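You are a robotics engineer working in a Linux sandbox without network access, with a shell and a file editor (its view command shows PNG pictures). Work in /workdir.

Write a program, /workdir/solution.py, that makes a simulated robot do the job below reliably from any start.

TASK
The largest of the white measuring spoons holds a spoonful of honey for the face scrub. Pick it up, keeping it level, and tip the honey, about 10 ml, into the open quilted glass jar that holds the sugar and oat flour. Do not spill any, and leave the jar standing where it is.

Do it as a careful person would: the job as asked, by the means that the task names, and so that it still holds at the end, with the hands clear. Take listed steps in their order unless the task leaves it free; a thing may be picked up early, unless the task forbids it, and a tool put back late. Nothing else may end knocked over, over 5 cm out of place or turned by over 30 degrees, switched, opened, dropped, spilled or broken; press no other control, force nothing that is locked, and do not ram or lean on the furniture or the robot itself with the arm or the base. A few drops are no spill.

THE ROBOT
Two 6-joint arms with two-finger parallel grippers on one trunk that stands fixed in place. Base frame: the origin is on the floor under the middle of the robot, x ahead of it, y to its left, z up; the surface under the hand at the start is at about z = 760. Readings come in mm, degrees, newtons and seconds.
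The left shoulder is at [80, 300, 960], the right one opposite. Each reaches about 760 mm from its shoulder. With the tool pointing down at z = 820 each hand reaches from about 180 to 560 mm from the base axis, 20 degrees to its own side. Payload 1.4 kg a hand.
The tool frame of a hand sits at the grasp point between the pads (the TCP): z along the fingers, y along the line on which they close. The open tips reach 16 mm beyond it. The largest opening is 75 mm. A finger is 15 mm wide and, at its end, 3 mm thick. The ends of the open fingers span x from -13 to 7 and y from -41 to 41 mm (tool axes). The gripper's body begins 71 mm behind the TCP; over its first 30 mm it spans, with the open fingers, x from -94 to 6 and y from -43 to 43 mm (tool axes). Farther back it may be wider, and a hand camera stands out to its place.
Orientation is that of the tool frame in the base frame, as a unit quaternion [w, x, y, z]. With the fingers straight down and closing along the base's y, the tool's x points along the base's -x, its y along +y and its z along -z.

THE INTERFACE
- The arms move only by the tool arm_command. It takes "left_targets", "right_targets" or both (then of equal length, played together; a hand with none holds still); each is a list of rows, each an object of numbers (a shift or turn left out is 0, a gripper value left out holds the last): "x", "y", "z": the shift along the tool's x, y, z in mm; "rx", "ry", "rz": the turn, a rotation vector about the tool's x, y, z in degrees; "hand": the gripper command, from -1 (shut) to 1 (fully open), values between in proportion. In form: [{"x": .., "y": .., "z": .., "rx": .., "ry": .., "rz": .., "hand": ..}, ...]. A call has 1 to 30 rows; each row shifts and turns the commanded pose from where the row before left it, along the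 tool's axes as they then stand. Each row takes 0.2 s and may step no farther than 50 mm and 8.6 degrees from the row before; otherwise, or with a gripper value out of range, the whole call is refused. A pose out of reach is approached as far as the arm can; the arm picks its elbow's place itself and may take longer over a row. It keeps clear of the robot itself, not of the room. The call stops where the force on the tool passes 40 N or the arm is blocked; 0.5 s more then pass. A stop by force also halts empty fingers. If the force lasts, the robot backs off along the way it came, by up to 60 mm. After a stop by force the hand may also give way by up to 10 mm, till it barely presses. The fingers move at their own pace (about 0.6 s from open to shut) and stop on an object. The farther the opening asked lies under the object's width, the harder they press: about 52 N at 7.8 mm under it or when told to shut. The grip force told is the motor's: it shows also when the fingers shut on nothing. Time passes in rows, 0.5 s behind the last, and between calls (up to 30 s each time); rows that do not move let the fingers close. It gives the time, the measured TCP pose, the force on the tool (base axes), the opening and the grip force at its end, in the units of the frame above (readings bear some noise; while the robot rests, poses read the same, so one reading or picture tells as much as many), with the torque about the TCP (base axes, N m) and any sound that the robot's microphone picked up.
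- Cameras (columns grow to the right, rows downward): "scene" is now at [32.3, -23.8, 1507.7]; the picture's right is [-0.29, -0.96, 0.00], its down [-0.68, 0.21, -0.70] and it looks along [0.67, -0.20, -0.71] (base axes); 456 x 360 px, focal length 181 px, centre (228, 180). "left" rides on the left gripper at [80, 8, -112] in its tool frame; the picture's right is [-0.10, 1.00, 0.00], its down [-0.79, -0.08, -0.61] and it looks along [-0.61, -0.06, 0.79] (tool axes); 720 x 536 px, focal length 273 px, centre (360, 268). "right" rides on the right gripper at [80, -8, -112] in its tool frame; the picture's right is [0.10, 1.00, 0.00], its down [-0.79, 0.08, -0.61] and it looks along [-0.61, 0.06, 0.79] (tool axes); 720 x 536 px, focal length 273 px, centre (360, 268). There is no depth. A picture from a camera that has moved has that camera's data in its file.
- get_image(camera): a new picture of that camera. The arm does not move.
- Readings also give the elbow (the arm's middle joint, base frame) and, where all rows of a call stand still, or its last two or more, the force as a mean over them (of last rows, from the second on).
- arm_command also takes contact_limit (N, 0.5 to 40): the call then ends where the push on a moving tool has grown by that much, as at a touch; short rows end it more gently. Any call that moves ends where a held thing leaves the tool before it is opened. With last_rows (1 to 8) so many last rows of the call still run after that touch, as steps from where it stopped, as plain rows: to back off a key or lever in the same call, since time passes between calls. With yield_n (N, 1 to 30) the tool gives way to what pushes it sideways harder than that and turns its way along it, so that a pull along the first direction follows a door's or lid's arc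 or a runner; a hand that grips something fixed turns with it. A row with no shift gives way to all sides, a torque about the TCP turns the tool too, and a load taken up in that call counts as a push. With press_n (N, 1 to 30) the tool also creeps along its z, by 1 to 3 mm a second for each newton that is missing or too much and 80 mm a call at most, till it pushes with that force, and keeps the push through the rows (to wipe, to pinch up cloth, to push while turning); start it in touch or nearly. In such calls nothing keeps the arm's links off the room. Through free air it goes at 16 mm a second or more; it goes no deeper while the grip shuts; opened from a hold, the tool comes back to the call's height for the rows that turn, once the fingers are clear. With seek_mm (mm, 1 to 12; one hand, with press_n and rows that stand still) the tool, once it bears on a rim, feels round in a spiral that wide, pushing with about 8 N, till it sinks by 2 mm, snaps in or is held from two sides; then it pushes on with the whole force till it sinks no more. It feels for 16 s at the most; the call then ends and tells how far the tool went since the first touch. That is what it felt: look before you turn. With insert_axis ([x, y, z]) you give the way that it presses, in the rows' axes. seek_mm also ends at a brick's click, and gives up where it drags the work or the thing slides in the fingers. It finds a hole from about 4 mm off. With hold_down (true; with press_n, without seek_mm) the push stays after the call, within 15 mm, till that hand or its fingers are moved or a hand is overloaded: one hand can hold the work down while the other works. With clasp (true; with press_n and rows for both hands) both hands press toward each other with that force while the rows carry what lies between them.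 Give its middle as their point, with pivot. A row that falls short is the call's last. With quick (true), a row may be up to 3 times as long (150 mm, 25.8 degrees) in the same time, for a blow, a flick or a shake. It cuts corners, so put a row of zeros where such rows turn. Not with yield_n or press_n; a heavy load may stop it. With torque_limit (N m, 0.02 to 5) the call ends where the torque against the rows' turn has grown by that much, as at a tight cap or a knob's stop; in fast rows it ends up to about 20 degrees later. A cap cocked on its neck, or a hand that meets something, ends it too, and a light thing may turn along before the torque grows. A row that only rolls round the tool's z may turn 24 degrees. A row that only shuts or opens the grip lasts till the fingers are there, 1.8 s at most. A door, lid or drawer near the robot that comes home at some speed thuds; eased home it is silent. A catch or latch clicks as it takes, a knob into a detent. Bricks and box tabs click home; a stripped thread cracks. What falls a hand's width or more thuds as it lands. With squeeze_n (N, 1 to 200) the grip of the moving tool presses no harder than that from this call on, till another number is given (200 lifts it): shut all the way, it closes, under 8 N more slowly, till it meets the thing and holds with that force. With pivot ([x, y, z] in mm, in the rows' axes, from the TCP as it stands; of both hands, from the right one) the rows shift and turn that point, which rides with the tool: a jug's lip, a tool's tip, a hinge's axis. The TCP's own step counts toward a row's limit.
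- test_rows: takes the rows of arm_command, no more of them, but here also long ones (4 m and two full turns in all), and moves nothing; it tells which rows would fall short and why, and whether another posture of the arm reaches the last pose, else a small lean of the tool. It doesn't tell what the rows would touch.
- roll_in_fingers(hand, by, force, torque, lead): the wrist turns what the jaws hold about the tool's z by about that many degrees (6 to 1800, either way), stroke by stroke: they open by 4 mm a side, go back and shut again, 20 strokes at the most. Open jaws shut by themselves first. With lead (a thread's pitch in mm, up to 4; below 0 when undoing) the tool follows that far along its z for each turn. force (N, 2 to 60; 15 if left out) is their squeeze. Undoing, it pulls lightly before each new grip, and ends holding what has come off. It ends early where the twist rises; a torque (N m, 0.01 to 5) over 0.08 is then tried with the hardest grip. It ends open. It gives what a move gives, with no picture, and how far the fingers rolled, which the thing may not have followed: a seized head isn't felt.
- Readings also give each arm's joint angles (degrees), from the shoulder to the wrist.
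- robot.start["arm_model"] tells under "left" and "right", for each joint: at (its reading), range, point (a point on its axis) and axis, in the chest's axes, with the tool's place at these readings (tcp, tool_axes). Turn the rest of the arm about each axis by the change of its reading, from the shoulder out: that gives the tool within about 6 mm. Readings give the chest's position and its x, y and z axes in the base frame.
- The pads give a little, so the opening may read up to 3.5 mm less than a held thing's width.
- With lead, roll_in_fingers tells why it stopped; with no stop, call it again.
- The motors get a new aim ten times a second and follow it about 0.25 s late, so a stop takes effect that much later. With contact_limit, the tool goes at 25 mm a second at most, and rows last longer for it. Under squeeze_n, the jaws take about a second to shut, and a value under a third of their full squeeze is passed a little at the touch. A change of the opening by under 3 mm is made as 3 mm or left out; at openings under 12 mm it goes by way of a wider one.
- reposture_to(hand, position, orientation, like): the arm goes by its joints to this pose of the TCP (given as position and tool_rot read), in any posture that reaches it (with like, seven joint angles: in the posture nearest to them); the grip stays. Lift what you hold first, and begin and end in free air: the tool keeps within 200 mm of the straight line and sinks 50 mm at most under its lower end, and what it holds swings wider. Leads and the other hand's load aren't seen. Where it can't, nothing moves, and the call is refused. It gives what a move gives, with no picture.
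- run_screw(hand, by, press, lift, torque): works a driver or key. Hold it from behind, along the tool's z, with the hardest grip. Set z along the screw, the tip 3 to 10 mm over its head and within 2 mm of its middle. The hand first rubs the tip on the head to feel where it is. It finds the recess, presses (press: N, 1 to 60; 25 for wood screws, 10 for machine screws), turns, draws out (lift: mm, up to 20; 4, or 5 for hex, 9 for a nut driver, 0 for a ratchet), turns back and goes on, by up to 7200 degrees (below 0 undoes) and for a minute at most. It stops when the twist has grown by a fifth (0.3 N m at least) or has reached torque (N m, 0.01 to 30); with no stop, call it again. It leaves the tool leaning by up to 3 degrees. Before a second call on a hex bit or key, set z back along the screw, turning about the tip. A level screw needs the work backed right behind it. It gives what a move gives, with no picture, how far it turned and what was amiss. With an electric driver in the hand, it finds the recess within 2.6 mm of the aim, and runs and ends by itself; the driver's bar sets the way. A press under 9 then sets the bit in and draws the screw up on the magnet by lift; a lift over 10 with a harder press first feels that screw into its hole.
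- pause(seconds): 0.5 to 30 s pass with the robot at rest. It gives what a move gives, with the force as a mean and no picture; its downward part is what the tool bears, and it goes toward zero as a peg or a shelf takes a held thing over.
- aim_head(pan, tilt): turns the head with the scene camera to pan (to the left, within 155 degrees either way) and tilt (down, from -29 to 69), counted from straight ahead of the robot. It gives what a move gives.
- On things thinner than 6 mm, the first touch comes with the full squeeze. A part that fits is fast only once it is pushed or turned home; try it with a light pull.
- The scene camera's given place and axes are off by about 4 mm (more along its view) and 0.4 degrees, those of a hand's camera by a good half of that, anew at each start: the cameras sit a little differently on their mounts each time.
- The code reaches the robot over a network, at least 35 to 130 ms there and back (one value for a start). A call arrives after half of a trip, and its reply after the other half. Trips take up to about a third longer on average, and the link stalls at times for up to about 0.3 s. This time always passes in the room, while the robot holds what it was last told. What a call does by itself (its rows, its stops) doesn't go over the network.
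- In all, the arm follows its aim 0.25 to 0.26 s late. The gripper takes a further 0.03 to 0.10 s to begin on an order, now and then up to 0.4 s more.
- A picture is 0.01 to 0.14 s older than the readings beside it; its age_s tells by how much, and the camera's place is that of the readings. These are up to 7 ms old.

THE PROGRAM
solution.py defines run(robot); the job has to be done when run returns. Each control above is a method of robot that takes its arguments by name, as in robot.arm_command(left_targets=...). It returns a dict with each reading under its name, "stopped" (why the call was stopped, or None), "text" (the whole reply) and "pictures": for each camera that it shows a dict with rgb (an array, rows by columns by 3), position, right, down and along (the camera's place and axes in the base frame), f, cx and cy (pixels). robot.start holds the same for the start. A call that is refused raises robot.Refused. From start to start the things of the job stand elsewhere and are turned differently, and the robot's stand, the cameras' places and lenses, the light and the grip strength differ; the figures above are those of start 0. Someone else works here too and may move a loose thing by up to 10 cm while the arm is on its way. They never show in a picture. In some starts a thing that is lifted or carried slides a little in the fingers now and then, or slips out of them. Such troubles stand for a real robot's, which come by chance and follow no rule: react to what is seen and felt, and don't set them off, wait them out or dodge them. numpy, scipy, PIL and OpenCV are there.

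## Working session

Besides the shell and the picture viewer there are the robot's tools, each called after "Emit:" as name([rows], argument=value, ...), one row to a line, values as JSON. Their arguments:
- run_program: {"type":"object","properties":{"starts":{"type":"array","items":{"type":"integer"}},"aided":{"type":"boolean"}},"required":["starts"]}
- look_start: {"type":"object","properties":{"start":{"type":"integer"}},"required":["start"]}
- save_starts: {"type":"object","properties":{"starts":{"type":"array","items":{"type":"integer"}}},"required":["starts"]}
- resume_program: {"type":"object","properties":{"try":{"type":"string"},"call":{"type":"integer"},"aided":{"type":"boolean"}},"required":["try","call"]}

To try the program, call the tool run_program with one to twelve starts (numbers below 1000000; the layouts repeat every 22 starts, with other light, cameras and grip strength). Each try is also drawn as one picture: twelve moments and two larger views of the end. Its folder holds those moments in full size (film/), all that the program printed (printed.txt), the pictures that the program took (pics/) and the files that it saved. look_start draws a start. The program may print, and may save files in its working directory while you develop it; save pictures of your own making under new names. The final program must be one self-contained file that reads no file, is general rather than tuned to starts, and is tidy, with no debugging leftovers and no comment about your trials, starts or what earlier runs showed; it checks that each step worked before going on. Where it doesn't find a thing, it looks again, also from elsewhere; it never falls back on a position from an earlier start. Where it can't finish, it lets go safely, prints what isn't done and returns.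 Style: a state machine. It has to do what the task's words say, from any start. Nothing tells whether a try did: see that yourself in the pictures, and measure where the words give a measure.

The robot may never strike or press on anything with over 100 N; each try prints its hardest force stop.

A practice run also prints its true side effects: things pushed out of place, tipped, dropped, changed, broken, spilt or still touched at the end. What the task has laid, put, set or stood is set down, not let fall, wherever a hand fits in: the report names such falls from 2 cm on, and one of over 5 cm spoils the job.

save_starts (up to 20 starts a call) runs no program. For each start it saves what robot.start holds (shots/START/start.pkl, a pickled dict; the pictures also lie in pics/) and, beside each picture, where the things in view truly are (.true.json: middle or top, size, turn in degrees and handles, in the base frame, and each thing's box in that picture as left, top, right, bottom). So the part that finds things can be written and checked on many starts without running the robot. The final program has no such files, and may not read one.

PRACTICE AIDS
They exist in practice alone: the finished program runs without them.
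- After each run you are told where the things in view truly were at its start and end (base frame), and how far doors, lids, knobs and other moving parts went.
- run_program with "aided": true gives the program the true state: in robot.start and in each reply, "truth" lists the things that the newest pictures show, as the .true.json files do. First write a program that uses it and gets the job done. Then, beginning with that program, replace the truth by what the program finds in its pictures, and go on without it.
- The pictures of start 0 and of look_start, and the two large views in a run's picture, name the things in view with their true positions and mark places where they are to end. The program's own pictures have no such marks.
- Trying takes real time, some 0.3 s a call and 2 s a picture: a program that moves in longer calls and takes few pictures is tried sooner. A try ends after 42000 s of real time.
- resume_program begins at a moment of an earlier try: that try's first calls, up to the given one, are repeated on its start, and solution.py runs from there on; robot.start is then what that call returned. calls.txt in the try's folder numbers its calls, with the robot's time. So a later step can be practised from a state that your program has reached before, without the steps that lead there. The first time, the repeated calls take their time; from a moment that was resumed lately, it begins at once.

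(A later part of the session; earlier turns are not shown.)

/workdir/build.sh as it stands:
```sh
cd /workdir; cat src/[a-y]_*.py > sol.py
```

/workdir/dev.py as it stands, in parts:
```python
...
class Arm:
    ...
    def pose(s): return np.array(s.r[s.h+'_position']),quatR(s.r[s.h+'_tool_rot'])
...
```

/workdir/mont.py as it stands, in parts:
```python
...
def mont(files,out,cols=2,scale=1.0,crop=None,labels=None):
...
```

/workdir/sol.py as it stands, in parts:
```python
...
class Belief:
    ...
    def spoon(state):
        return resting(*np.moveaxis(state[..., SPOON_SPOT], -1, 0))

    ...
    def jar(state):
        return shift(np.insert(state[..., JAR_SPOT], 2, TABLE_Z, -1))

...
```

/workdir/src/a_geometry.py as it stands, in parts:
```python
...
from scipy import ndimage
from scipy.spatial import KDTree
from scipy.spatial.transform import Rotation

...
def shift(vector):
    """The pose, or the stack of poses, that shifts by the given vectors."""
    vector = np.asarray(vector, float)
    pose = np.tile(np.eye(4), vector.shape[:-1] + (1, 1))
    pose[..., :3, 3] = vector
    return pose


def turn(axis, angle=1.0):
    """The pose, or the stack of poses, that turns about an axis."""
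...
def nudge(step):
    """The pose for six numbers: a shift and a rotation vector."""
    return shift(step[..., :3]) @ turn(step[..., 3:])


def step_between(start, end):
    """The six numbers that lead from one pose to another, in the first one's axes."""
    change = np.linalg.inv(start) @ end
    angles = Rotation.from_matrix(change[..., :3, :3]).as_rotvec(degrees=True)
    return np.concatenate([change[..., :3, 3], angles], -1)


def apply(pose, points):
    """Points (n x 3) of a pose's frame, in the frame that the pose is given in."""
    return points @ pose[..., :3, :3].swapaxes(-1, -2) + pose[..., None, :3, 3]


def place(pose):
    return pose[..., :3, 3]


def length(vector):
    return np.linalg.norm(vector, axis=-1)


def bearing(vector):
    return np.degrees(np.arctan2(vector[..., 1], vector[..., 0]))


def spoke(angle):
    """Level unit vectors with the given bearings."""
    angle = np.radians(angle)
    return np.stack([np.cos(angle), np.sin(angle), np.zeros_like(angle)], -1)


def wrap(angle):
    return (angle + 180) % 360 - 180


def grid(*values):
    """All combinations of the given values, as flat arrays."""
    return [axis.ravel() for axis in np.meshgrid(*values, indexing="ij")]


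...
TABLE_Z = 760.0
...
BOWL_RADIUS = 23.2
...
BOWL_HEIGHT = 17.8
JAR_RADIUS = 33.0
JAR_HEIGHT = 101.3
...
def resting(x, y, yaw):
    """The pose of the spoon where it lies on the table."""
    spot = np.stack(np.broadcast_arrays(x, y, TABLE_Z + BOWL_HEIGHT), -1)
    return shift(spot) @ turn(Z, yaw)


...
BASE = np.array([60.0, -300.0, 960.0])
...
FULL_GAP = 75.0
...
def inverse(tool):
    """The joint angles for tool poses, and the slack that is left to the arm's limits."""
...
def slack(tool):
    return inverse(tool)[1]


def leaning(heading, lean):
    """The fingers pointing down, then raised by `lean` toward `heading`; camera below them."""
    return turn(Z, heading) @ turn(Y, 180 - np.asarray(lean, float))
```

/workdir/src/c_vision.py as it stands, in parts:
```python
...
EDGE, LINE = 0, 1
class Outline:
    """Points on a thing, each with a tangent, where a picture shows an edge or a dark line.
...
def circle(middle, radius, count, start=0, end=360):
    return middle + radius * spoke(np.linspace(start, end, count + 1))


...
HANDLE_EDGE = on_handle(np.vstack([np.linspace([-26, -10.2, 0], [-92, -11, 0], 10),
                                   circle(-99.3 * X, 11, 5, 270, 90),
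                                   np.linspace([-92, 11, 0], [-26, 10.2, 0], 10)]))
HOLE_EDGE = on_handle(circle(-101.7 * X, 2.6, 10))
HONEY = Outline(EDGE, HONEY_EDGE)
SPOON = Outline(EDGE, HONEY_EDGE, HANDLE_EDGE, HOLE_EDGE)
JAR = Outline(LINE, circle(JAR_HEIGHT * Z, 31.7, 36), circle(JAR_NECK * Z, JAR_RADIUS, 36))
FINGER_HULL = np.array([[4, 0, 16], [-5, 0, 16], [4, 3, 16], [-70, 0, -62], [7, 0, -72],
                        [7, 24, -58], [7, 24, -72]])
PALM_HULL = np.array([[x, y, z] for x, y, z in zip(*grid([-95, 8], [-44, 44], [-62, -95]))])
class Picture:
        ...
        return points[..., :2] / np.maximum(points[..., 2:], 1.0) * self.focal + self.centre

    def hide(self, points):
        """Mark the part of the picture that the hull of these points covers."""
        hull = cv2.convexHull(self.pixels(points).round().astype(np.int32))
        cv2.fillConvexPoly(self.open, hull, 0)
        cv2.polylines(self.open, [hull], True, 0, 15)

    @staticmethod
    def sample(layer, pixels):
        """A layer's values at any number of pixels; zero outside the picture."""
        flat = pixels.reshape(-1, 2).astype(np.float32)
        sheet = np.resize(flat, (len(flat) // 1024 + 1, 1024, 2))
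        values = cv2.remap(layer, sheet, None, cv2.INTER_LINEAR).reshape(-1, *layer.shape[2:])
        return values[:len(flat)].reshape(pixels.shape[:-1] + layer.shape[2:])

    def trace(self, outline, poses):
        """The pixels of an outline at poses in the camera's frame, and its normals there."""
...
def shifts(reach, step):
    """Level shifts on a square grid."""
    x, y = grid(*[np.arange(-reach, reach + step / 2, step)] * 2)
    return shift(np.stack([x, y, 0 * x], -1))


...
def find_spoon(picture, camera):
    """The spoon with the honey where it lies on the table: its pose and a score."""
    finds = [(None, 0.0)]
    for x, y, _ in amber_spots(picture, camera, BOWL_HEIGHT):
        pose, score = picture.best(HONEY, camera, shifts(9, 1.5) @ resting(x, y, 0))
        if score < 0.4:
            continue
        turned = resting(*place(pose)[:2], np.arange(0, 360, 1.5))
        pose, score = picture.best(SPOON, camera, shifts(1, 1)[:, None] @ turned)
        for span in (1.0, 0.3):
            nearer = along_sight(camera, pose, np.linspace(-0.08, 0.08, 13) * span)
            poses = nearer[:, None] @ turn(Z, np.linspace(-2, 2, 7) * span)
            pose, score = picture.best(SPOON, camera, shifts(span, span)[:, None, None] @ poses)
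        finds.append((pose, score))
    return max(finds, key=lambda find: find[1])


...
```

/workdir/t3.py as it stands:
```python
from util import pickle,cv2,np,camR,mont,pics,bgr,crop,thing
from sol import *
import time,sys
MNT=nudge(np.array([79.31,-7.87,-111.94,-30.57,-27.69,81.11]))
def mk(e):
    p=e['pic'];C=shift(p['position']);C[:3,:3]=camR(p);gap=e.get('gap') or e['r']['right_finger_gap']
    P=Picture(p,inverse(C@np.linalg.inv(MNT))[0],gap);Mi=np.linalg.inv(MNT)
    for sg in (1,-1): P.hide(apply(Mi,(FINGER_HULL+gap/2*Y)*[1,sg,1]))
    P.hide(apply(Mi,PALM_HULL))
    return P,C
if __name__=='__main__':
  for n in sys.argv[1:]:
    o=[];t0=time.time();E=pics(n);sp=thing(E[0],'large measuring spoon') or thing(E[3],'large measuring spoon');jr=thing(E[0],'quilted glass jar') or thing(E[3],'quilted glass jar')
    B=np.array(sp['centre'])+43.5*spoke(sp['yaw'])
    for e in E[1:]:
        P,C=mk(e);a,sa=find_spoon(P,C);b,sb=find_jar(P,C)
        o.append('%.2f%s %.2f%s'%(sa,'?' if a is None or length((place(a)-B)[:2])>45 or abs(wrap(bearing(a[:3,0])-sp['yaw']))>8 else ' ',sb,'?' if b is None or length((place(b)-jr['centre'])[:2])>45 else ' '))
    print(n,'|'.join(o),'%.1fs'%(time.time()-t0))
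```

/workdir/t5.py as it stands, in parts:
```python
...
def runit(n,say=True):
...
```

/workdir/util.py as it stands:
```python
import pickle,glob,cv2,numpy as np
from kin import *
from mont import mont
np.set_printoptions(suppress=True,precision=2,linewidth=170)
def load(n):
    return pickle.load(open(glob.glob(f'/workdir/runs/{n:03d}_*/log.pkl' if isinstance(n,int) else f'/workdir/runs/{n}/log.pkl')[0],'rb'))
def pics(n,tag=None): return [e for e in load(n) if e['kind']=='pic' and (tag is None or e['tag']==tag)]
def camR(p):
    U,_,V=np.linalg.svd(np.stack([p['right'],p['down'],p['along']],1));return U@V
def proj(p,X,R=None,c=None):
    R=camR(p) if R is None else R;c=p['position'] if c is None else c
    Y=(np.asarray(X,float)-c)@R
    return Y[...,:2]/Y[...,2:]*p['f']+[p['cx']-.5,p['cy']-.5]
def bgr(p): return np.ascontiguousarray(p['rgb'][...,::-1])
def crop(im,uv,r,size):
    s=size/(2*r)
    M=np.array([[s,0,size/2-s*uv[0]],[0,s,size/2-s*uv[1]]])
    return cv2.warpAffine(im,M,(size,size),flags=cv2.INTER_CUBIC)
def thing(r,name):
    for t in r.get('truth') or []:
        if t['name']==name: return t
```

View /workdir/v/a.png

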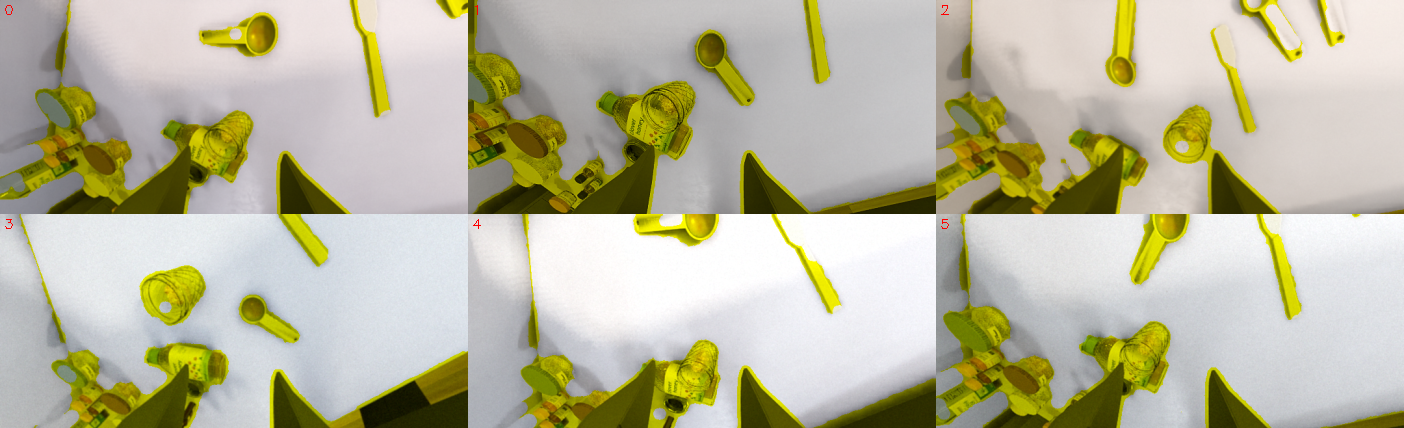

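```bash
cd /workdir && python3 - <<'EOF'
s=open('src/a_geometry.py').read()
s=s.replace("from scipy.spatial import KDTree\n","")
open('src/a_geometry.py','w').write(s)
s=open('src/c_vision.py').read()
s=s.replace("SPOON = Outline","HANDLE = Outline(EDGE, HANDLE_EDGE, HOLE_EDGE)\nSPOON = Outline")
s=s.replace("""shifts(span, span)[:, None, None] @ poses)
        finds.append((pose, score))""","""shifts(span, span)[:, None, None] @ poses)
        if picture.honey_share(np.linalg.inv(camera) @ pose) > 0.5:
            finds.append((pose, min(picture.best(part, camera, pose)[1]
                                    for part in (HONEY, HANDLE))))""")
a=s.index("    def hide(");b=s.index("    @staticmethod\n    def sample")
s=s[:a]+'''    def cover(self, points):
        """The part of the picture that the hull of these points covers, and a little more."""
        hull = cv2.convexHull(self.pixels(points).round().astype(np.int32))
        mask = cv2.fillConvexPoly(np.zeros(self.grey.shape, np.uint8), hull, 1)
        return cv2.polylines(mask, [hull], True, 1, 15) > 0

    def things(self):
        """The part of the picture that shows something other than bare table."""
        busy = (length(self.slopes) > 0.013) | (self.grey < 0.45) | (abs(self.amber) > 0.06)
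        disc = cv2.getStructuringElement(cv2.MORPH_ELLIPSE, (19, 19))
        return cv2.morphologyEx(busy.astype(np.uint8), cv2.MORPH_CLOSE, disc) > 0

    def honey_share(self, spoon):
        """The share of the middle of the spoon's mouth that looks amber."""
        pixels = self.pixels(apply(spoon, place(shifts(9, 3))))
        return (self.sample(self.amber, pixels) > 0.07).mean()

'''+s[b:]
open('src/c_vision.py','w').write(s)
s=open('t3.py').read()
s=s.replace("P.hide(apply(Mi,(FINGER_HULL+gap/2*Y)*[1,sg,1]))","P.open[P.cover(apply(Mi,(FINGER_HULL+gap/2*Y)*[1,sg,1]))]=0").replace("P.hide(apply(Mi,PALM_HULL))","P.open[P.cover(apply(Mi,PALM_HULL))]=0")
open('t3.py','w').write(s)
EOF
cat > src/e_plan.py <<'EOF'
# --------------------------------------------------------------------------
# Free room
# --------------------------------------------------------------------------
SAFE_Z = TABLE_Z + JAR_HEIGHT + 30      # the hand travels above this
CAMERA = np.array([80.0, -8.0, -112.0])
SPOON_BODY = np.vstack([circle(0, BOWL_RADIUS, 12), circle(-BOWL_HEIGHT * Z, 12, 4),
                        HANDLE_EDGE[::2]])
JAR_BODY = np.vstack([circle(height * Z, JAR_RADIUS + 2, 16) for height in (0, JAR_HEIGHT)])


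def hand_body(gap):
    """Points all over the hand and its camera, in the tool's frame."""
    finger = np.array([[0, 2, 16], [6, 9, -12], [-30, 2, -12], [6, 17, -37], [-50, 2, -37],
                       [7, 27, -62], [-30, 27, -62]]) + gap / 2 * Y
    return np.vstack([finger, finger * [1, -1, 1],
                      np.transpose(grid([-98, -44, 8], [-44, 0, 44], [-62, -95])),
                      np.transpose(grid([-80, -10], [-30, 30], [-140, -195])),
                      np.transpose(grid([30, 55], [-8], [-122])),
                      np.transpose(grid([76, 100], [-26, 10], [-105, -130]))])


def lowest(tools):
    return apply(tools, hand_body(FULL_GAP))[..., 2].min(-1)


class Room:
    """Where other things may stand: what no picture has shown to be free."""

    CELL = 6.0
    CORNER = np.array([130.0, -650.0, TABLE_Z + 3])
    SHAPE = (140, 170, 30)

    def __init__(self, views, belief):
        cells = self.CORNER + self.CELL * np.moveaxis(np.indices(self.SHAPE), 0, -1)
        free, votes = np.zeros(self.SHAPE, bool), np.zeros(self.SHAPE, int)
        for picture, verdict in views:
            camera = belief.camera(picture, belief.state)
            seen = picture.sample(verdict, picture.pixels(apply(np.linalg.inv(camera), cells)))
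            free |= seen < -0.5
            votes += seen > 0.5
        votes[..., 0] = 2
        taken = np.logical_and.accumulate(~free & (votes >= 2), axis=-1)
        taken &= cells[..., 2] < TABLE_Z + JAR_HEIGHT
        self.distance = ndimage.distance_transform_edt(~taken) * self.CELL
        self.belief = belief

    def clearance(self, points):
        """The least distance from sets of points to the jar or any other thing."""
        offset = points - place(self.belief.jar(self.belief.state))
        from_jar = np.maximum(length(offset[..., :2]) - JAR_RADIUS, offset[..., 2] - JAR_HEIGHT)
        cells = np.moveaxis((points - self.CORNER) / self.CELL, -1, 0)
        from_others = ndimage.map_coordinates(self.distance, cells, order=1, mode="nearest")
        return np.minimum(from_jar, from_others + 8).min(-1)    # the cells overstate things

    def margin(self, tools, gap):
        """Above zero where the hand can take these poses and stays clear of everything."""
        return np.minimum(slack(tools) - 2, self.clearance(apply(tools, hand_body(gap))) - 15)


# --------------------------------------------------------------------------
# Plans
# --------------------------------------------------------------------------
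GAZE = np.array([-0.21, 0.0, 0.98])     # the middle of the view past the fingers, tool axes
TIP_CORNERS = np.transpose(grid([-5, 5], [-3, 3], [16]))
HOVER = 130.0                           # the hand comes down on the spoon from this height
HANDLE_GAP = 56.0                       # the opening round the handle


def touching(attitude, height):
    """A tool pose with the fingertips' middle over the origin and their end at a height.

    The height counts from the table; the pose is in the frame of a resting spoon.
    """
    middle = apply(attitude, np.array([[-2.0, 0, 8]]))[..., 0, :]
    depth = apply(attitude, TIP_CORNERS)[..., 2].min(-1)
    return shift(-middle * [1, 1, 0] + (height - BOWL_HEIGHT - depth)[..., None] * Z) @ attitude


# The wrist can tip the spoon right over only if the fingers lean toward the bowl.
HANDLE_GRIP = shift(-42 * X) @ touching(leaning(0, 42), 3)


def raised(poses, height):
    return shift(height * Z) @ poses


def viewpoint(points, heading, distance):
    """A tool pose from which the camera looks steeply down on the points, toward a heading."""
    swings, leans, sways, scales = grid(np.arange(-90, 91, 15), np.arange(-10, 56, 5),
                                        np.arange(-45, 46, 7.5), [0.85, 1, 1.2])
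    attitudes = leaning(heading + swings, leans) @ turn(X, sways)
    tools = (shift(points.mean(0)) @ attitudes
             @ shift(-CAMERA - np.outer(distance * scales, GAZE)))
    sights = apply(np.linalg.inv(tools), points) - CAMERA
    off_middle = abs(np.degrees(np.arctan2(-sights[..., 0], sights[..., 2])) - 12).max(-1)
    miss = np.degrees(length(attitudes[:, :3, :3] @ GAZE - (0.42 * spoke(heading) - 0.91 * Z)))
    cost = miss + abs(swings) / 6 + 40 * abs(scales - 1) + 3 * np.maximum(off_middle - 13, 0)
    cost += 100 * np.maximum(0, np.maximum(5 - slack(tools), SAFE_Z - lowest(tools)))
    return tools[cost.argmin()]


def pick_margin(room, spoons):
    """Above zero where a spoon that lies so can be taken by its handle."""
    tools = spoons @ HANDLE_GRIP
    return np.minimum(room.margin(tools, HANDLE_GAP), slack(raised(tools, HOVER)) - 2)


def plan_turn(room, spoon):
    """How to swing the handle round the bowl with shut fingertips until it can be taken.

    Gives the tool's pose in the spoon's frame before the touch, and the angle to sweep.
    """
    lever, run_up = 58.0, 14.0
    outward = bearing(place(spoon) - BASE) - bearing(spoon[:3, 0])
    swings, leans, rolls = grid(np.arange(-75, 76, 15), [0, 15, 25, 35, 45], [-60, 0, 60])
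    fingers = touching(leaning(outward + swings, leans) @ turn(Z, rolls), 2)
    angles = np.arange(-215, 216, 10)
    picks = pick_margin(room, spoon @ turn(Z, angles))
    best, plan = -np.inf, None
    for angle, pick in zip(angles[picks > 3], picks[picks > 3]):
        side = np.sign(angle)
        swept = spoon @ turn(Z, np.linspace(angle, 0, 20, endpoint=False))
        spoon_margin = room.clearance(apply(swept, SPOON_BODY)).min() - 12
        pushers = shift(lever * spoke(180 - side * (16 + run_up))) @ fingers
        sweep = angle + side * run_up
        tools = spoon @ turn(Z, np.linspace(0, sweep, 9))[:, None] @ pushers
        margins = np.minimum(room.margin(tools, 0).min(0), spoon_margin)
        margins = np.minimum(margins, slack(raised(tools[[0, -1]], HOVER)).min(0) - 2)
        merit = (np.minimum(margins, 10) + min(pick, 14) - abs(angle) / 10
                 - leans / 10 - abs(rolls) / 30 - abs(swings) / 50)
        merit[margins < 0] = -np.inf
        if merit.max() > best:
            best, plan = merit.max(), (pushers[merit.argmax()], sweep)
    return plan


def plan_fetch(room, spoon):
    """How to pinch the bowl and move the spoon to a roomier place within easy reach.

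    Gives the tool's pose in the spoon's frame, and the spoon's new pose.
    """
    sides, skews, leans = grid([0, 180], [-30, -15, 0, 15, 30], [20, 35, 42, 47])
    grips = touching(leaning(sides + skews, leans), 4)
    tools = spoon @ grips
    usable = np.minimum(room.margin(tools, FULL_GAP), slack(raised(tools, HOVER)) - 2) > 0
    x, y, angles = grid(*[np.arange(-200, 201, 25)] * 2, np.arange(-90, 91, 15))
    x, y, yaws = x + spoon[0, 3], y + spoon[1, 3], angles + bearing(spoon[:3, 0])
    goals = resting(x, y, yaws)
    outward = (place(goals) - BASE)[:, :2]
    steps = step_between(spoon, goals)
    merit = (np.minimum(room.clearance(place(goals)[:, None]), 130)
             + 100 * (pick_margin(room, goals) > 8) - 2 * np.maximum(length(outward) - 570, 0)
             - 0.3 * abs(wrap(yaws - bearing(outward))) - 0.1 * length(steps[:, :3]))
    better = merit > merit[length(steps).argmin()] + 10
    ways = spoon @ nudge(np.linspace(0.125, 1, 8)[:, None, None] * steps)
    better &= room.clearance(apply(ways, SPOON_BODY)).min(0) > 15
    best, plan = -np.inf, None
    for grip, skew in zip(grips[usable & better.any()], skews[usable]):
        margins = np.minimum(room.margin(ways[:, better] @ grip, FULL_GAP).min(0),
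                             slack(raised(goals[better] @ grip, HOVER)) - 2)
        total = np.where(margins > 0, merit[better] + 3 * np.minimum(margins, 8), -np.inf)
        if total.max() - abs(skew) > best:
            best, plan = total.max() - abs(skew), (grip, goals[better][total.argmax()])
    return plan


def pouring(jar, style, tilt):
    """The spoon's pose over the jar at a tilt.

    A style holds the bearing of the pouring lip on the bowl, the spoon's yaw while it is
    level, and how far it yaws for each degree of tilt.
    """
    lip, yaw, drift, tilt = np.broadcast_arrays(*style, tilt)
    ahead = np.interp(tilt, [0, 90], [8, 0])[..., None]
    above = np.interp(tilt, [0, 60], [40, 20])[..., None]
    return (shift(place(jar) + JAR_HEIGHT * Z) @ turn(Z, yaw + drift * tilt + lip)
            @ shift(ahead * X + above * Z) @ turn(Y, tilt)
            @ shift(-BOWL_RADIUS * X) @ turn(Z, -lip))


def plan_pour(room, jar, grip):
    """The style of pouring, and its last tilt, that suit the arm best with this grip."""
    outward = bearing(place(jar) - BASE)
    styles = np.array(grid(np.arange(-90, 91, 10), outward + np.arange(-90, 91, 5),
                           np.linspace(-0.6, 0.6, 7)))
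    for last_tilt in (120, 112, 105, 98, 90):
        tilts = np.linspace(0, last_tilt, 10)[:, None]
        reached = styles[:, slack(pouring(jar, styles, tilts) @ grip).min(0) > 3]
        if reached.size:
            tools = pouring(jar, reached, tilts) @ grip
            clearance = room.clearance(apply(tools, hand_body(20))).min(0)
            margins = np.minimum(slack(tools).min(0) - 3, clearance - 12)
            if margins.max() > 0:
                merit = (np.minimum(margins, 8) - 3 * abs(reached[2])
                         - abs(reached[0]) / 60 - abs(reached[1] - outward) / 60)
                return reached[:, np.where(margins > 0, merit, -np.inf).argmax()], last_tilt
    return None


EOF
cat > t9.py <<'EOF'
from t5 import *
def verdict(P,b):
    Ci=np.linalg.inv(b.camera(P,b.state));v=np.where(P.things(),1,-1).astype(np.float32)
    v[P.cover(apply(Ci@b.spoon(b.state),SPOON_BODY))]=-1;v[P.cover(apply(Ci@b.jar(b.state),JAR_BODY))]=0
    return v*P.open
ims=[]
for n in sys.argv[1:]:
    b,Ps=runit(n,False);P0=mk(pics(n)[0])[0];t0=time.time();room=Room([(P,verdict(P,b)) for P in [P0]+Ps[:3]+Ps[4:]],b);t1=time.time()
    H=(room.distance==0).sum(-1);ims.append(cv2.applyColorMap((np.clip(H*14+(H>0)*25,0,255)).astype(np.uint8)[::-1,::-1],cv2.COLORMAP_TURBO))
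    S,J=b.spoon(b.state),b.jar(b.state);pt=plan_turn(room,S);t2=time.time();pf=plan_fetch(room,S);t3=time.time();pp=plan_pour(room,J,HANDLE_GRIP);t4=time.time()
    print(n[9:],'pick %.0f'%pick_margin(room,S),'turn',pt and (int(pt[1]),inverse(S@pt[0])[0].round()),'fetch',pf and step_between(S,pf[1])[[0,1,5]].round(),'pour',pp[0],pp[1],np.diff([t0,t1,t2,t3,t4]))
mont(ims,'v/a.png',4,2)
EOF
sh build.sh; python3 t9.py $(for i in $(seq 0 11); do echo 008_start$i; done)
```

```text
0 pick 41 turn (-19, array([26., 41., 96., 28., 90.,  1.])) fetch [-103.    8.   45.] pour [-40.   -3.9  -0.2] 112 [0.3 0.1 0.4 0.1]
1 pick -120 turn None fetch [ 102. -179.  -90.] pour [30.  75.9  0.2] 112 [0.3 0.1 0.2 0.1]
2 pick 14 turn (-19, array([14., 54., 71., 40., 90., -2.])) fetch [-174.   30.   30.] pour [-30.  -24.2  -0.2] 112 [0.2 0.1 0.2 0.1]
3 pick -118 turn None fetch [ 21.  45. -45.] pour [-30.    4.6  -0.4] 112 [0.3 0.  0.2 0.1]
4 pick -101 turn None fetch None pour [-30.  -29.2  -0.2] 112 [0.2 0.  0.2 0.1]
5 pick -51 turn (-59, array([ 12.,  64.,  65.,  13.,  64., -89.])) fetch None pour [10.  94.   0.2] 112 [0.2 0.  0.2 0.1]
6 pick -102 turn None fetch None pour [-40.   22.6  -0.4] 112 [0.3 0.  0.2 0.1]
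7 pick 12 turn (19, array([20., 55., 71., 40., 95., 78.])) fetch [-164.  -35.   75.] pour [-40.   -3.4  -0.2] 112 [0.2 0.  0.2 0.1]
8 pick -127 turn None fetch [  78. -110.  -75.] pour [-80.   13.6  -0.6] 112 [0.2 0.1 0.3 0.1]
9 pick 53 turn (-19, array([22., 48., 82., 35., 90., -0.])) fetch [-52.  20.  30.] pour [80.  45.3  0.6] 112 [0.3 0.1 0.3 0.1]
10 pick -110 turn None fetch [ 53. -99.  30.] pour [30.  84.7  0.2] 112 [0.2 0.1 0.2 0.1]
11 pick -79 turn None fetch None pour [40.  43.7  0.4] 112 [0.2 0.1 0.1 0.1]
```

View /workdir/v/a.png

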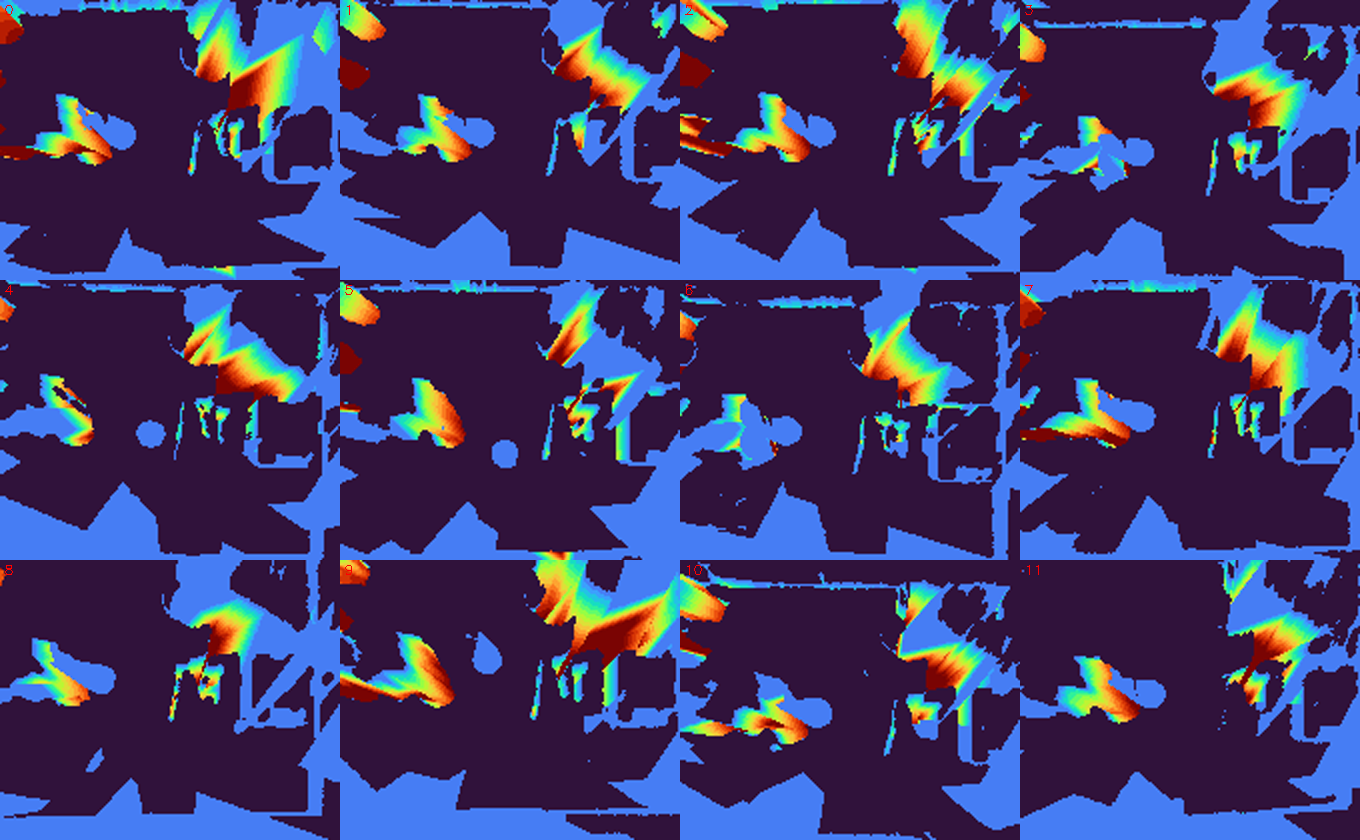

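```bash
cd /workdir && cat > t10.py <<'EOF'
from t5 import *
exec(open('t9.py').read().split('ims=[]')[0])
for n in sys.argv[1:]:
    b,Ps=runit(n,False);P0=mk(pics(n)[0])[0];room=Room([(P,verdict(P,b)) for P in [P0]+Ps[:3]+Ps[4:]],b)
    S,J=b.spoon(b.state),b.jar(b.state);o=bearing(place(S)-BASE)
    G=resting(*place(S)[:2],o+np.arange(-70,71,10))
    print(n,'slack',slack(G@HANDLE_GRIP).astype(int),'up',slack(raised(G@HANDLE_GRIP,HOVER)).astype(int),'\n   pick',pick_margin(room,G).astype(int))
    room.distance[:]=100;print('   nocl',pick_margin(room,G).astype(int),plan_turn(room,S) is not None)
EOF
python3 t10.py 008_start{1,3,4,6,11}
```

```text
008_start1 slack [-13   2  17  30  41  48  53  55  53  48  41  30  17   2 -13] up [-26 -10   4  16  27  34  39  41  39  34  27  16   4 -10 -26] 
   pick [-30 -22 -19 -14   0  11  28  14  11  10   7  -7  -7 -12 -28]
   nocl [-30 -22 -19 -14   0  11  28  39  37  32  25  14   2 -12 -28] False
008_start3 slack [-1 15 30 43 53 61 66 65 66 61 53 43 30 15 -1] up [-14   1  16  28  39  47  51  53  51  47  39  28  16   1 -14] 
   pick [-32 -27 -32 -33 -23  -6   4  18   4   0  -3  -5  -4   0 -16]
   nocl [-32 -27 -32 -33 -23  -6   4  18  30  34  37  26  14   0 -16] False
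008_start4 slack [-39 -22  -8   4  15  22  27  28  27  22  15   4  -8 -22 -39] up [-50 -35 -20  -7   2   9  14  16  14   9   2  -7 -20 -35 -50] 
   pick [-52 -37 -22  -9 -12 -26 -37 -30 -12  -9   0  -9 -22 -37 -52]
   nocl [-52 -37 -22  -9 -12 -26 -37 -30 -12  -9   0  -9 -22 -37 -52] False
008_start6 slack [-32 -15  -1  11  22  29  34  35  34  29  22  11  -1 -15 -32] up [-44 -28 -13  -1   9  16  21  22  21  16   9  -1 -13 -28 -44] 
   pick [-46 -30 -33 -32 -32 -43 -35 -22 -11   3   7  -3 -15 -30 -46]
   nocl [-46 -30 -33 -32 -32 -43 -35 -22 -11   3   7  -3 -15 -30 -46] False
008_start11 slack [-21  -5   9  22  33  40  45  47  45  40  33  22   9  -5 -21] up [-33 -18  -3   9  19  27  31  33  31  27  19   9  -3 -18 -33] 
   pick [-35 -32  -5   7  17  25  23   9  -3  -2  -7  -7  -7 -20 -35]
   nocl [-35 -32  -5   7  17  25  29  31  29  25  17   7  -5 -20 -35] False
```

```bash
cd /workdir && python3 - <<'EOF'
s=open('src/e_plan.py').read()
def rep(a,b):
    global s
    assert s.count(a)==1,(s.count(a),a);s=s.replace(a,b)
rep('''def raised(poses, height):
    return shift(height * Z) @ poses


''','')
rep('''HOVER = 130.0                           # the hand comes down on the spoon from this height
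HANDLE_GAP = 56.0 ''','''HANDLE_GAP = 46.0 ''')
rep("CAMERA = np","HOVER = 130.0                           # and comes down to the table from this height\nCAMERA = np")
rep('''class Room:''','''def raised(tools, height):
    """Poses on the way up from the table, which slants inward where the reach demands it."""
    joints, spare = inverse(shift(HOVER * Z) @ tools)
    inward = -spoke(joints[..., 0]) * np.clip(2.3 * (5 - spare), 0, 40)[..., None]
    return shift(height * (Z + inward / HOVER)) @ tools


class Room:''')
rep('''        taken &= cells[..., 2] < TABLE_Z + JAR_HEIGHT
''','''        bulky = ndimage.binary_opening(taken[..., 0], np.ones((6, 6)))
        bulky = ndimage.binary_dilation(bulky, iterations=2)      # narrow things lie flat
        taken &= cells[..., 2] < TABLE_Z + np.where(bulky, JAR_HEIGHT, 12)[..., None]
''')
rep('''hand_body(gap))) - 15)
''','''hand_body(gap))) - 11)

    def landing_margin(self, tools, gap):
        """The same, for the whole way down to these poses."""
        return np.min([self.margin(raised(tools, height), gap)
                       for height in (0, 35, 70, HOVER)], axis=0)
''')
rep('''    tools = spoons @ HANDLE_GRIP
    return np.minimum(room.margin(tools, HANDLE_GAP), slack(raised(tools, HOVER)) - 2)
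''','''    return room.landing_margin(spoons @ HANDLE_GRIP, HANDLE_GAP)
''')
rep("slack(raised(tools[[0, -1]], HOVER)).min(0) - 2)","room.landing_margin(tools[[0, -1]], 0).min(0))")
rep('''    tools = spoon @ grips
    usable = np.minimum(room.margin(tools, FULL_GAP), slack(raised(tools, HOVER)) - 2) > 0
''','''    usable = room.landing_margin(spoon @ grips, FULL_GAP) > 0
''')
rep("slack(raised(goals[better] @ grip, HOVER)) - 2)","room.landing_margin(goals[better] @ grip, FULL_GAP))")
open('src/e_plan.py','w').write(s)
EOF
sed -i "s/'pour',pp\[0\],pp\[1\],np.diff(\[t0,t1,t2,t3,t4\]))/pt and 'then %.0f'%pick_margin(room,S@turn(Z,pt[1]-14*np.sign(pt[1]))))/" t9.py
sh build.sh; python3 t9.py $(for i in 1 3 4 5 6 8 10 11; do echo 008_start$i; done)
```

```text
1 pick -112 turn None fetch [ 34. -36. -75.] None
3 pick -110 turn None fetch [182. -84. -90.] None
4 pick -91 turn None fetch None None
5 pick -39 turn (-59, array([ 12.,  64.,  65.,  13.,  64., -89.])) fetch [-70.  37. -45.] then 14
6 pick -93 turn None fetch None None
8 pick -119 turn None fetch [195. -66.  90.] None
10 pick -101 turn (129, array([ 14.,  78.,  33.,  38., 124.,  42.])) fetch [ 149. -136.   90.] then 14
11 pick -69 turn (69, array([ 19.,  73.,  45.,  20., 105.,  16.])) fetch None then 4
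```

```bash
cd /workdir && cat > t10.py <<'EOF'
from t5 import *
exec(open('t9.py').read().split('ims=[]')[0])
for n in sys.argv[1:]:
    b,Ps=runit(n,False);P0=mk(pics(n)[0])[0];room=Room([(P,verdict(P,b)) for P in [P0]+Ps[:3]+Ps[4:]],b)
    S,J=b.spoon(b.state),b.jar(b.state);o=bearing(place(S)-BASE)
    G=resting(*place(S)[:2],o+np.arange(-70,71,10))
    print(n,'pick',pick_margin(room,G).astype(int))
    G=resting(*place(S)[:2],o+np.arange(-180,181,20));print('  spoon',room.clearance(apply(G,SPOON_BODY)).astype(int))
    i,j=((place(S)-room.CORNER)/6)[:2].astype(int);H=(room.distance==0).sum(-1)[i+10:i-40:-3,j+30:j-30:-1]
    if n.endswith('t1'): print('\n'.join(''.join(' .23456789abcdefghij'[h] for h in r) for r in H))
EOF
python3 t10.py 008_start{1,3,4,6,8}
```

```text
008_start1 pick [-26 -18 -15 -10   7  20  37  21  18  17  11  -3  -3  -2 -15]
  spoon [84 97 98 76 43 16 14 34 68 71 42 16 14 42 51 32 39 53 84]
                                                            
                                                            
                                                            
                                                            
                                                            
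                                                     .223344
 ............                                 .2222  4455565
...............                              .2       677877
...............                              2.        9aaab
f.............                               22         ccca
eff    ...                                  .2           ee7
eeff                                        22            ..
                                           22.              
                                          22.               
                                          22                
                                                            
                                                            
008_start3 pick [-28 -23 -28 -26 -14   2  13  26  17  18  14  -1   0   3  -3]
  spoon [ 68  68  68  52  19  -9 -12  18  50  68  61  44  48  68  59  60  68  68  68]
008_start4 pick [-41 -24 -10   2  -8 -22 -33 -26  -8  -5   3   2 -10 -24 -41]
  spoon [105 104 105  87  63  66  77  52  24  21  41  55  65  67  50  56  78 105 105]
008_start6 pick [-40 -23 -29 -28 -28 -41 -27 -14  -2  11   7   3  -3 -17 -34]
  spoon [ 52  52  52  36  19   9 -16 -28   4  31  52  52  52  52  52  52  52  52  52]
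008_start8 pick [-12   3   5  17  28  35  27  23  19  15  17   0  -1  -3 -12]
  spoon [63 63 33  8  8 32 63 63 56 25  8  8 10  8 11 38 63 63 63]
```

```bash
cd /workdir && cat > ed.py <<'EOF'
class F:
    def __init__(s,n):
        import glob;s.p=glob.glob(f'/workdir/src/{n}_*.py')[0];s.s=open(s.p).read()
    def rep(s,a,b):
        assert s.s.count(a)==1,(s.s.count(a),a);s.s=s.s.replace(a,b);open(s.p,'w').write(s.s)
    def span(s,a,b,new):
        i=s.s.index(a);j=s.s.index(b,i+1) if b else len(s.s);s.s=s.s[:i]+new+s.s[j:];open(s.p,'w').write(s.s)
EOF
python3 - <<'EOF'
from ed import F
f=F('e')
f.span('''    def margin(self''','''    def landing_margin''','''    def margin(self, tools, gap):
        """Above zero where the hand can take these poses and stays clear of everything."""
        body = hand_body(gap)
        points = apply(tools, body)
        over_table = points[..., body[:, 2] < -30, 2].min(-1) - TABLE_Z
        return np.minimum(slack(tools) - 2, np.minimum(self.clearance(points), over_table) - 11)

''')
f.span('HANDLE_GRIP =','\n\n','''HANDLE_GRIPS = shift(np.outer([-42, -42, -54], X)) @ touching(leaning(0, [42, 35, 45]), 3)''')
f.span('def pick_margin','def plan_fetch','''def pick_margins(room, spoons):
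    """For each handle grip: above zero where a spoon that lies so can be taken with it."""
    return room.landing_margin(spoons[..., None, :, :] @ HANDLE_GRIPS, HANDLE_GAP)


def plan_pick(room, spoon):
    """The tool's pose in the spoon's frame for taking the handle."""
    margins = pick_margins(room, spoon)
    return HANDLE_GRIPS[np.minimum(margins, 5).argmax()] if margins.max() > 0 else None


def plan_turn(room, spoon):
    """How to swing the handle round the bowl with shut fingertips until it can be taken.

    Gives the tool's pose in the spoon's frame before the touch, and the angle to sweep.
    """
    lever, beside, run_up = 55.0, 17.0, 11.0
    outward = bearing(place(spoon) - BASE) - bearing(spoon[:3, 0])
    swings, leans, rolls = grid(np.arange(-60, 61, 10), [15, 30, 40, 48], np.arange(-100, 101, 25))
    fingers = touching(leaning(outward + swings, leans) @ turn(Z, rolls), 2)
    angles = np.arange(-220, 221, 5)
    picks = pick_margins(room, spoon @ turn(Z, angles)).max(-1)
    picks = ndimage.uniform_filter1d(np.minimum(picks, 14), 3)
    best, plan = -np.inf, None
    for angle, pick in zip(angles[picks > 2], picks[picks > 2]):
        side = np.copysign(1, angle)
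        swept = spoon @ turn(Z, np.linspace(angle, 0, 20, endpoint=False))
        spoon_margin = room.clearance(apply(swept, SPOON_BODY)).min() - 15
        pushers = shift(lever * spoke(180 - side * (beside + run_up))) @ fingers
        sweep = angle + side * run_up
        tools = spoon @ turn(Z, np.linspace(0, sweep, 9))[:, None] @ pushers
        margins = np.minimum(room.margin(tools, 0).min(0), spoon_margin)
        margins = np.minimum(margins, room.landing_margin(tools[[0, -1]], 0).min(0))
        merit = (np.minimum(margins, 8) + pick - abs(angle) / 10
                 - leans / 20 - abs(rolls) / 50 - abs(swings) / 50)
        merit[margins < 0] = -np.inf
        if merit.max() > best:
            best, plan = merit.max(), (pushers[merit.argmax()], sweep)
    return plan


''')
f.rep("100 * (pick_margin(room, goals) > 8) - 2","100 * (pick_margins(room, goals)[:, 0] > 8)\n             - 2")
EOF
sed -i "s/pick_margin(room,S)/pick_margins(room,S).max()/; s/pick_margin(room,S@turn(Z,pt\[1\]-14\*np.sign(pt\[1\])))/pick_margins(room,S@turn(Z,pt[1]-11*np.sign(pt[1]))).max(),np.diff([t0,t1,t2,t3,t4])/" t9.py
sh build.sh; python3 t9.py $(for i in 1 3 4 5 6 8 10 11; do echo 008_start$i; done)
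```

```text
Traceback (most recent call last):
  File "/workdir/t9.py", line 10, in <module>
    S,J=b.spoon(b.state),b.jar(b.state);pt=plan_turn(room,S);t2=time.time();pf=plan_fetch(room,S);t3=time.time();pp=plan_pour(room,J,HANDLE_GRIP);t4=time.time()
                                                                                                                                     ^^^^^^^^^^^
NameError: name 'HANDLE_GRIP' is not defined. Did you mean: 'HANDLE_GRIPS'?
```

```bash
cd /workdir && sed -i 's/HANDLE_GRIP)/HANDLE_GRIPS[0])/' t9.py; python3 t9.py $(for i in 1 3 4 5 6 8 10 11; do echo 008_start$i; done)
```

```text
1 pick -100 turn None fetch [ 34. -36. -75.] None [0.3 1.1 0.6 0.1]
3 pick -97 turn None fetch [182. -84. -90.] None [0.3 1.6 0.6 0.1]
4 pick -85 turn None fetch None None [0.2 0.2 0.5 0.1]
5 pick -38 turn (-61, array([  13.,   64.,   63.,   19.,   67., -105.])) fetch [-70.  37. -45.] then 18 [0.2 0.6 0.5 0.1]
6 pick -85 turn None fetch None None [0.2 0.4 0.4 0.1]
8 pick -106 turn None fetch [195. -66.  90.] None [0.3 2.1 0.9 0.1]
10 pick -89 turn None fetch [ 149. -136.   90.] None [0.3 1.2 0.6 0.1]
11 pick -63 turn (81, array([ 21.,  75.,  40.,  24., 118.,  29.])) fetch None then 18 [0.3 0.9 0.5 0.1]
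```

```bash
cd /workdir && cat > t10.py <<'EOF'
from t5 import *
exec(open('t9.py').read().split('ims=[]')[0])
for n in sys.argv[1:]:
    b,Ps=runit(n,False);P0=mk(pics(n)[0])[0];room=Room([(P,verdict(P,b)) for P in [P0]+Ps[:3]+Ps[4:]],b)
    spoon=S=b.spoon(b.state);print(place(S),place(b.jar(b.state)))
    angles=np.arange(-100,-40,5);p=pick_margins(room,S@turn(Z,angles));print(p.T.astype(int));angle=angles[p.max(-1).argmax()]
    outward = bearing(place(spoon) - BASE) - bearing(spoon[:3, 0])
    swings, leans, rolls = grid(np.arange(-60, 61, 10), [15, 30, 40, 48,54], np.arange(-100, 101, 25))
    fingers = touching(leaning(outward + swings, leans) @ turn(Z, rolls), 2)
    pushers = shift(55 * spoke(180 +28)) @ fingers
    tools = spoon @ turn(Z, np.linspace(0, angle-11, 9))[:, None] @ pushers
    m=room.margin(tools,0).min(0);lm=room.landing_margin(tools[[0,-1]],0)
    print(angle,room.clearance(apply(S@turn(Z,np.linspace(0,angle,9)),SPOON_BODY)))
    for k in np.argsort(-m)[:5]:
        pts=apply(tools[:,k],hand_body(0));print(swings[k],leans[k],rolls[k],'slack',slack(tools[[0,-1],k]),'clear %.0f'%room.clearance(pts).min(),'table %.0f'%(pts[0,hand_body(0)[:,2]<-30,2].min()-760),lm[:,k],inverse(tools[0,k])[0])
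EOF
python3 t10.py 008_start{4,6}
```

```text
[660.5 -37.9 777.8] [506.4 -84.7 760. ]
[[-25 -13  -8  -8  -5   1   3   3   2  -4 -10 -18]
 [-28 -16  -2   0   1   4   0  -3  -7 -13 -18 -24]
 [-14 -18 -23 -21 -12  -1   6   4   3   2  -5 -13]]
-70 [50.7 55.  64.8 74.  72.8 62.9 57.9 55.5 58.4]
40 40 -75 slack [-8.4  1.7] clear 6 table 34 [-10.4  -3.6] [  15.9   88.3   13.8   48.5   61.6 -115.1]
30 40 -75 slack [ -2.4 -10.8] clear -4 table 34 [ -4.4 -14.6] [  17.7   88.6   13.8   43.4   67.9 -104. ]
30 40 -100 slack [-13.7  -7.7] clear 6 table 25 [-15.7  -9.7] [  16.9   80.8   32.4   32.8   67.4 -129.7]
30 48 -100 slack [-11.3  -0.4] clear -5 table 12 [-13.3  -7.3] [  15.9   74.5   51.1   13.1   63.  -127.3]
10 48 50 slack [-1.5 -4.4] clear -6 table 24 [-12.4  -6.4] [14.5 90.  13.8 29.9 75.9 36.9]
[616.8  17.2 777.8] [512.4  48.5 760. ]
[[ -6   0   6  13   9   5   3   3   1  -5 -13 -20]
 [ -6  -1   3   3   3   3   2  -2  -7 -13 -19 -25]
 [ -2   6  10  10  10  10   9   3   3   0  -8 -17]]
-85 [52.7 52.5 53.5 52.6 52.6 53.3 52.5 52.7 53.1]
30 40 -25 slack [-12.8 -14.1] clear 2 table 37 [-14.8 -16.1] [ 23.5  86.6  13.8  45.6  67.7 -54.3]
30 48 -25 slack [-0.2 -8.6] clear -6 table 17 [ -2.2 -15.9] [ 22.2  88.5  13.8  36.3  63.2 -52.1]
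40 48 0 slack [-15.9  13.5] clear -3 table 12 [-17.9 -14.2] [ 19.8  87.9  13.8  42.8  55.4 -38.4]
40 30 -75 slack [-17.  -17.9] clear -3 table 41 [-19.  -19.9] [  24.1   86.2   13.8   58.    69.1 -116.5]
40 54 0 slack [-8.3 19.6] clear -9 table -4 [-14.7 -19.9] [ 18.8  89.5  13.8  35.8  51.1 -35.9]
```

```bash
cd /workdir && python3 - <<'EOF'
from ed import F
f=F('e')
f.span('def plan_turn','def plan_fetch','''def pushing(spoon, fingers, angles):
    """Tool poses with the fingertips on a circle round the bowl, at angles from the handle."""
    return shift(place(spoon) - 55 * spoke(bearing(spoon[:3, 0]) + angles)) @ fingers


def plan_turn(room, spoon):
    """How to swing the handle round the bowl with shut fingertips until it can be taken.

    Gives the fingers' pose for `pushing`, and the angles where they begin and end.
    """
    swings, leans, rolls = grid(np.arange(-60, 61, 7.5), [15, 30, 40, 48], np.arange(-100, 101, 20))
    attitudes = leaning(bearing(place(spoon) - BASE) + swings, leans) @ turn(Z, rolls)
    fingers = touching(attitudes, 2)
    angles = np.arange(-220, 221, 5)
    picks = pick_margins(room, spoon @ turn(Z, angles)).max(-1)
    picks = ndimage.uniform_filter1d(np.minimum(picks, 14), 3)
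    best, plan = -np.inf, None
    for angle, pick in zip(angles[picks > 2], picks[picks > 2]):
        swept = spoon @ turn(Z, np.linspace(angle, 0, 20, endpoint=False))
        spoon_margin = room.clearance(apply(swept, SPOON_BODY)).min() - 15
        if spoon_margin < 0:
            continue
        begin, end = -np.copysign(28, angle), angle - np.copysign(17, angle)
        tools = pushing(spoon, fingers, np.linspace(begin, end, 9)[:, None])
        margins = np.minimum(room.margin(tools, 0).min(0), spoon_margin)
        margins = np.minimum(margins, room.landing_margin(tools[[0, -1]], 0).min(0))
        merit = (np.minimum(margins, 8) + pick - abs(angle) / 10
                 - leans / 20 - abs(rolls) / 50 - abs(swings) / 50)
        merit[margins < 0] = -np.inf
        if merit.max() > best:
            best, plan = merit.max(), (fingers[merit.argmax()], begin, end)
    return plan


''')
s=open('t9.py').read()
s=s.replace("(int(pt[1]),inverse(S@pt[0])[0].round())","(int(pt[2]),inverse(pushing(S,pt[0],pt[1]))[0].round(),room.landing_margin(pushing(S,pt[0],np.array(pt[1:])),0))").replace("pt[1]-11*np.sign(pt[1])","pt[2]-17*np.sign(pt[1])")
open('t9.py','w').write(s)
EOF
sh build.sh; python3 t9.py $(for i in 1 3 4 5 6 8 10 11; do echo 008_start$i; done)
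```

```text
1 pick -100 turn None fetch [ 34. -36. -75.] None [0.4 0.  0.7 0.1]
3 pick -97 turn (-143, array([21., 64., 61., 15., 84., 33.]), array([ 7.7, 25.3])) fetch [182. -84. -90.] then 30 [0.3 1.3 0.6 0.1]
4 pick -85 turn (-48, array([ 21.,  78.,  38.,  17.,  82., -47.]), array([3.6, 2.9])) fetch None then 4 [0.2 0.4 0.5 0.1]
5 pick -38 turn (-33, array([ 19.,  65.,  62.,  14.,  89., -61.]), array([ 9.2, 19.5])) fetch [-70.  37. -45.] then 18 [0.2 0.9 0.5 0.1]
6 pick -85 turn (-63, array([ 27.,  76.,  41.,  15.,  88., -22.]), array([3.8, 3.8])) fetch None then 10 [0.3 0.7 0.5 0.1]
8 pick -106 turn None fetch [195. -66.  90.] None [0.3 0.  0.9 0.1]
10 pick -89 turn None fetch [ 149. -136.   90.] None [0.2 0.  0.5 0.1]
11 pick -63 turn (53, array([ 9., 68., 60.,  5., 77., 48.]), array([10.8, 15.7])) fetch None then 18 [0.3 1.2 0.5 0.1]
```

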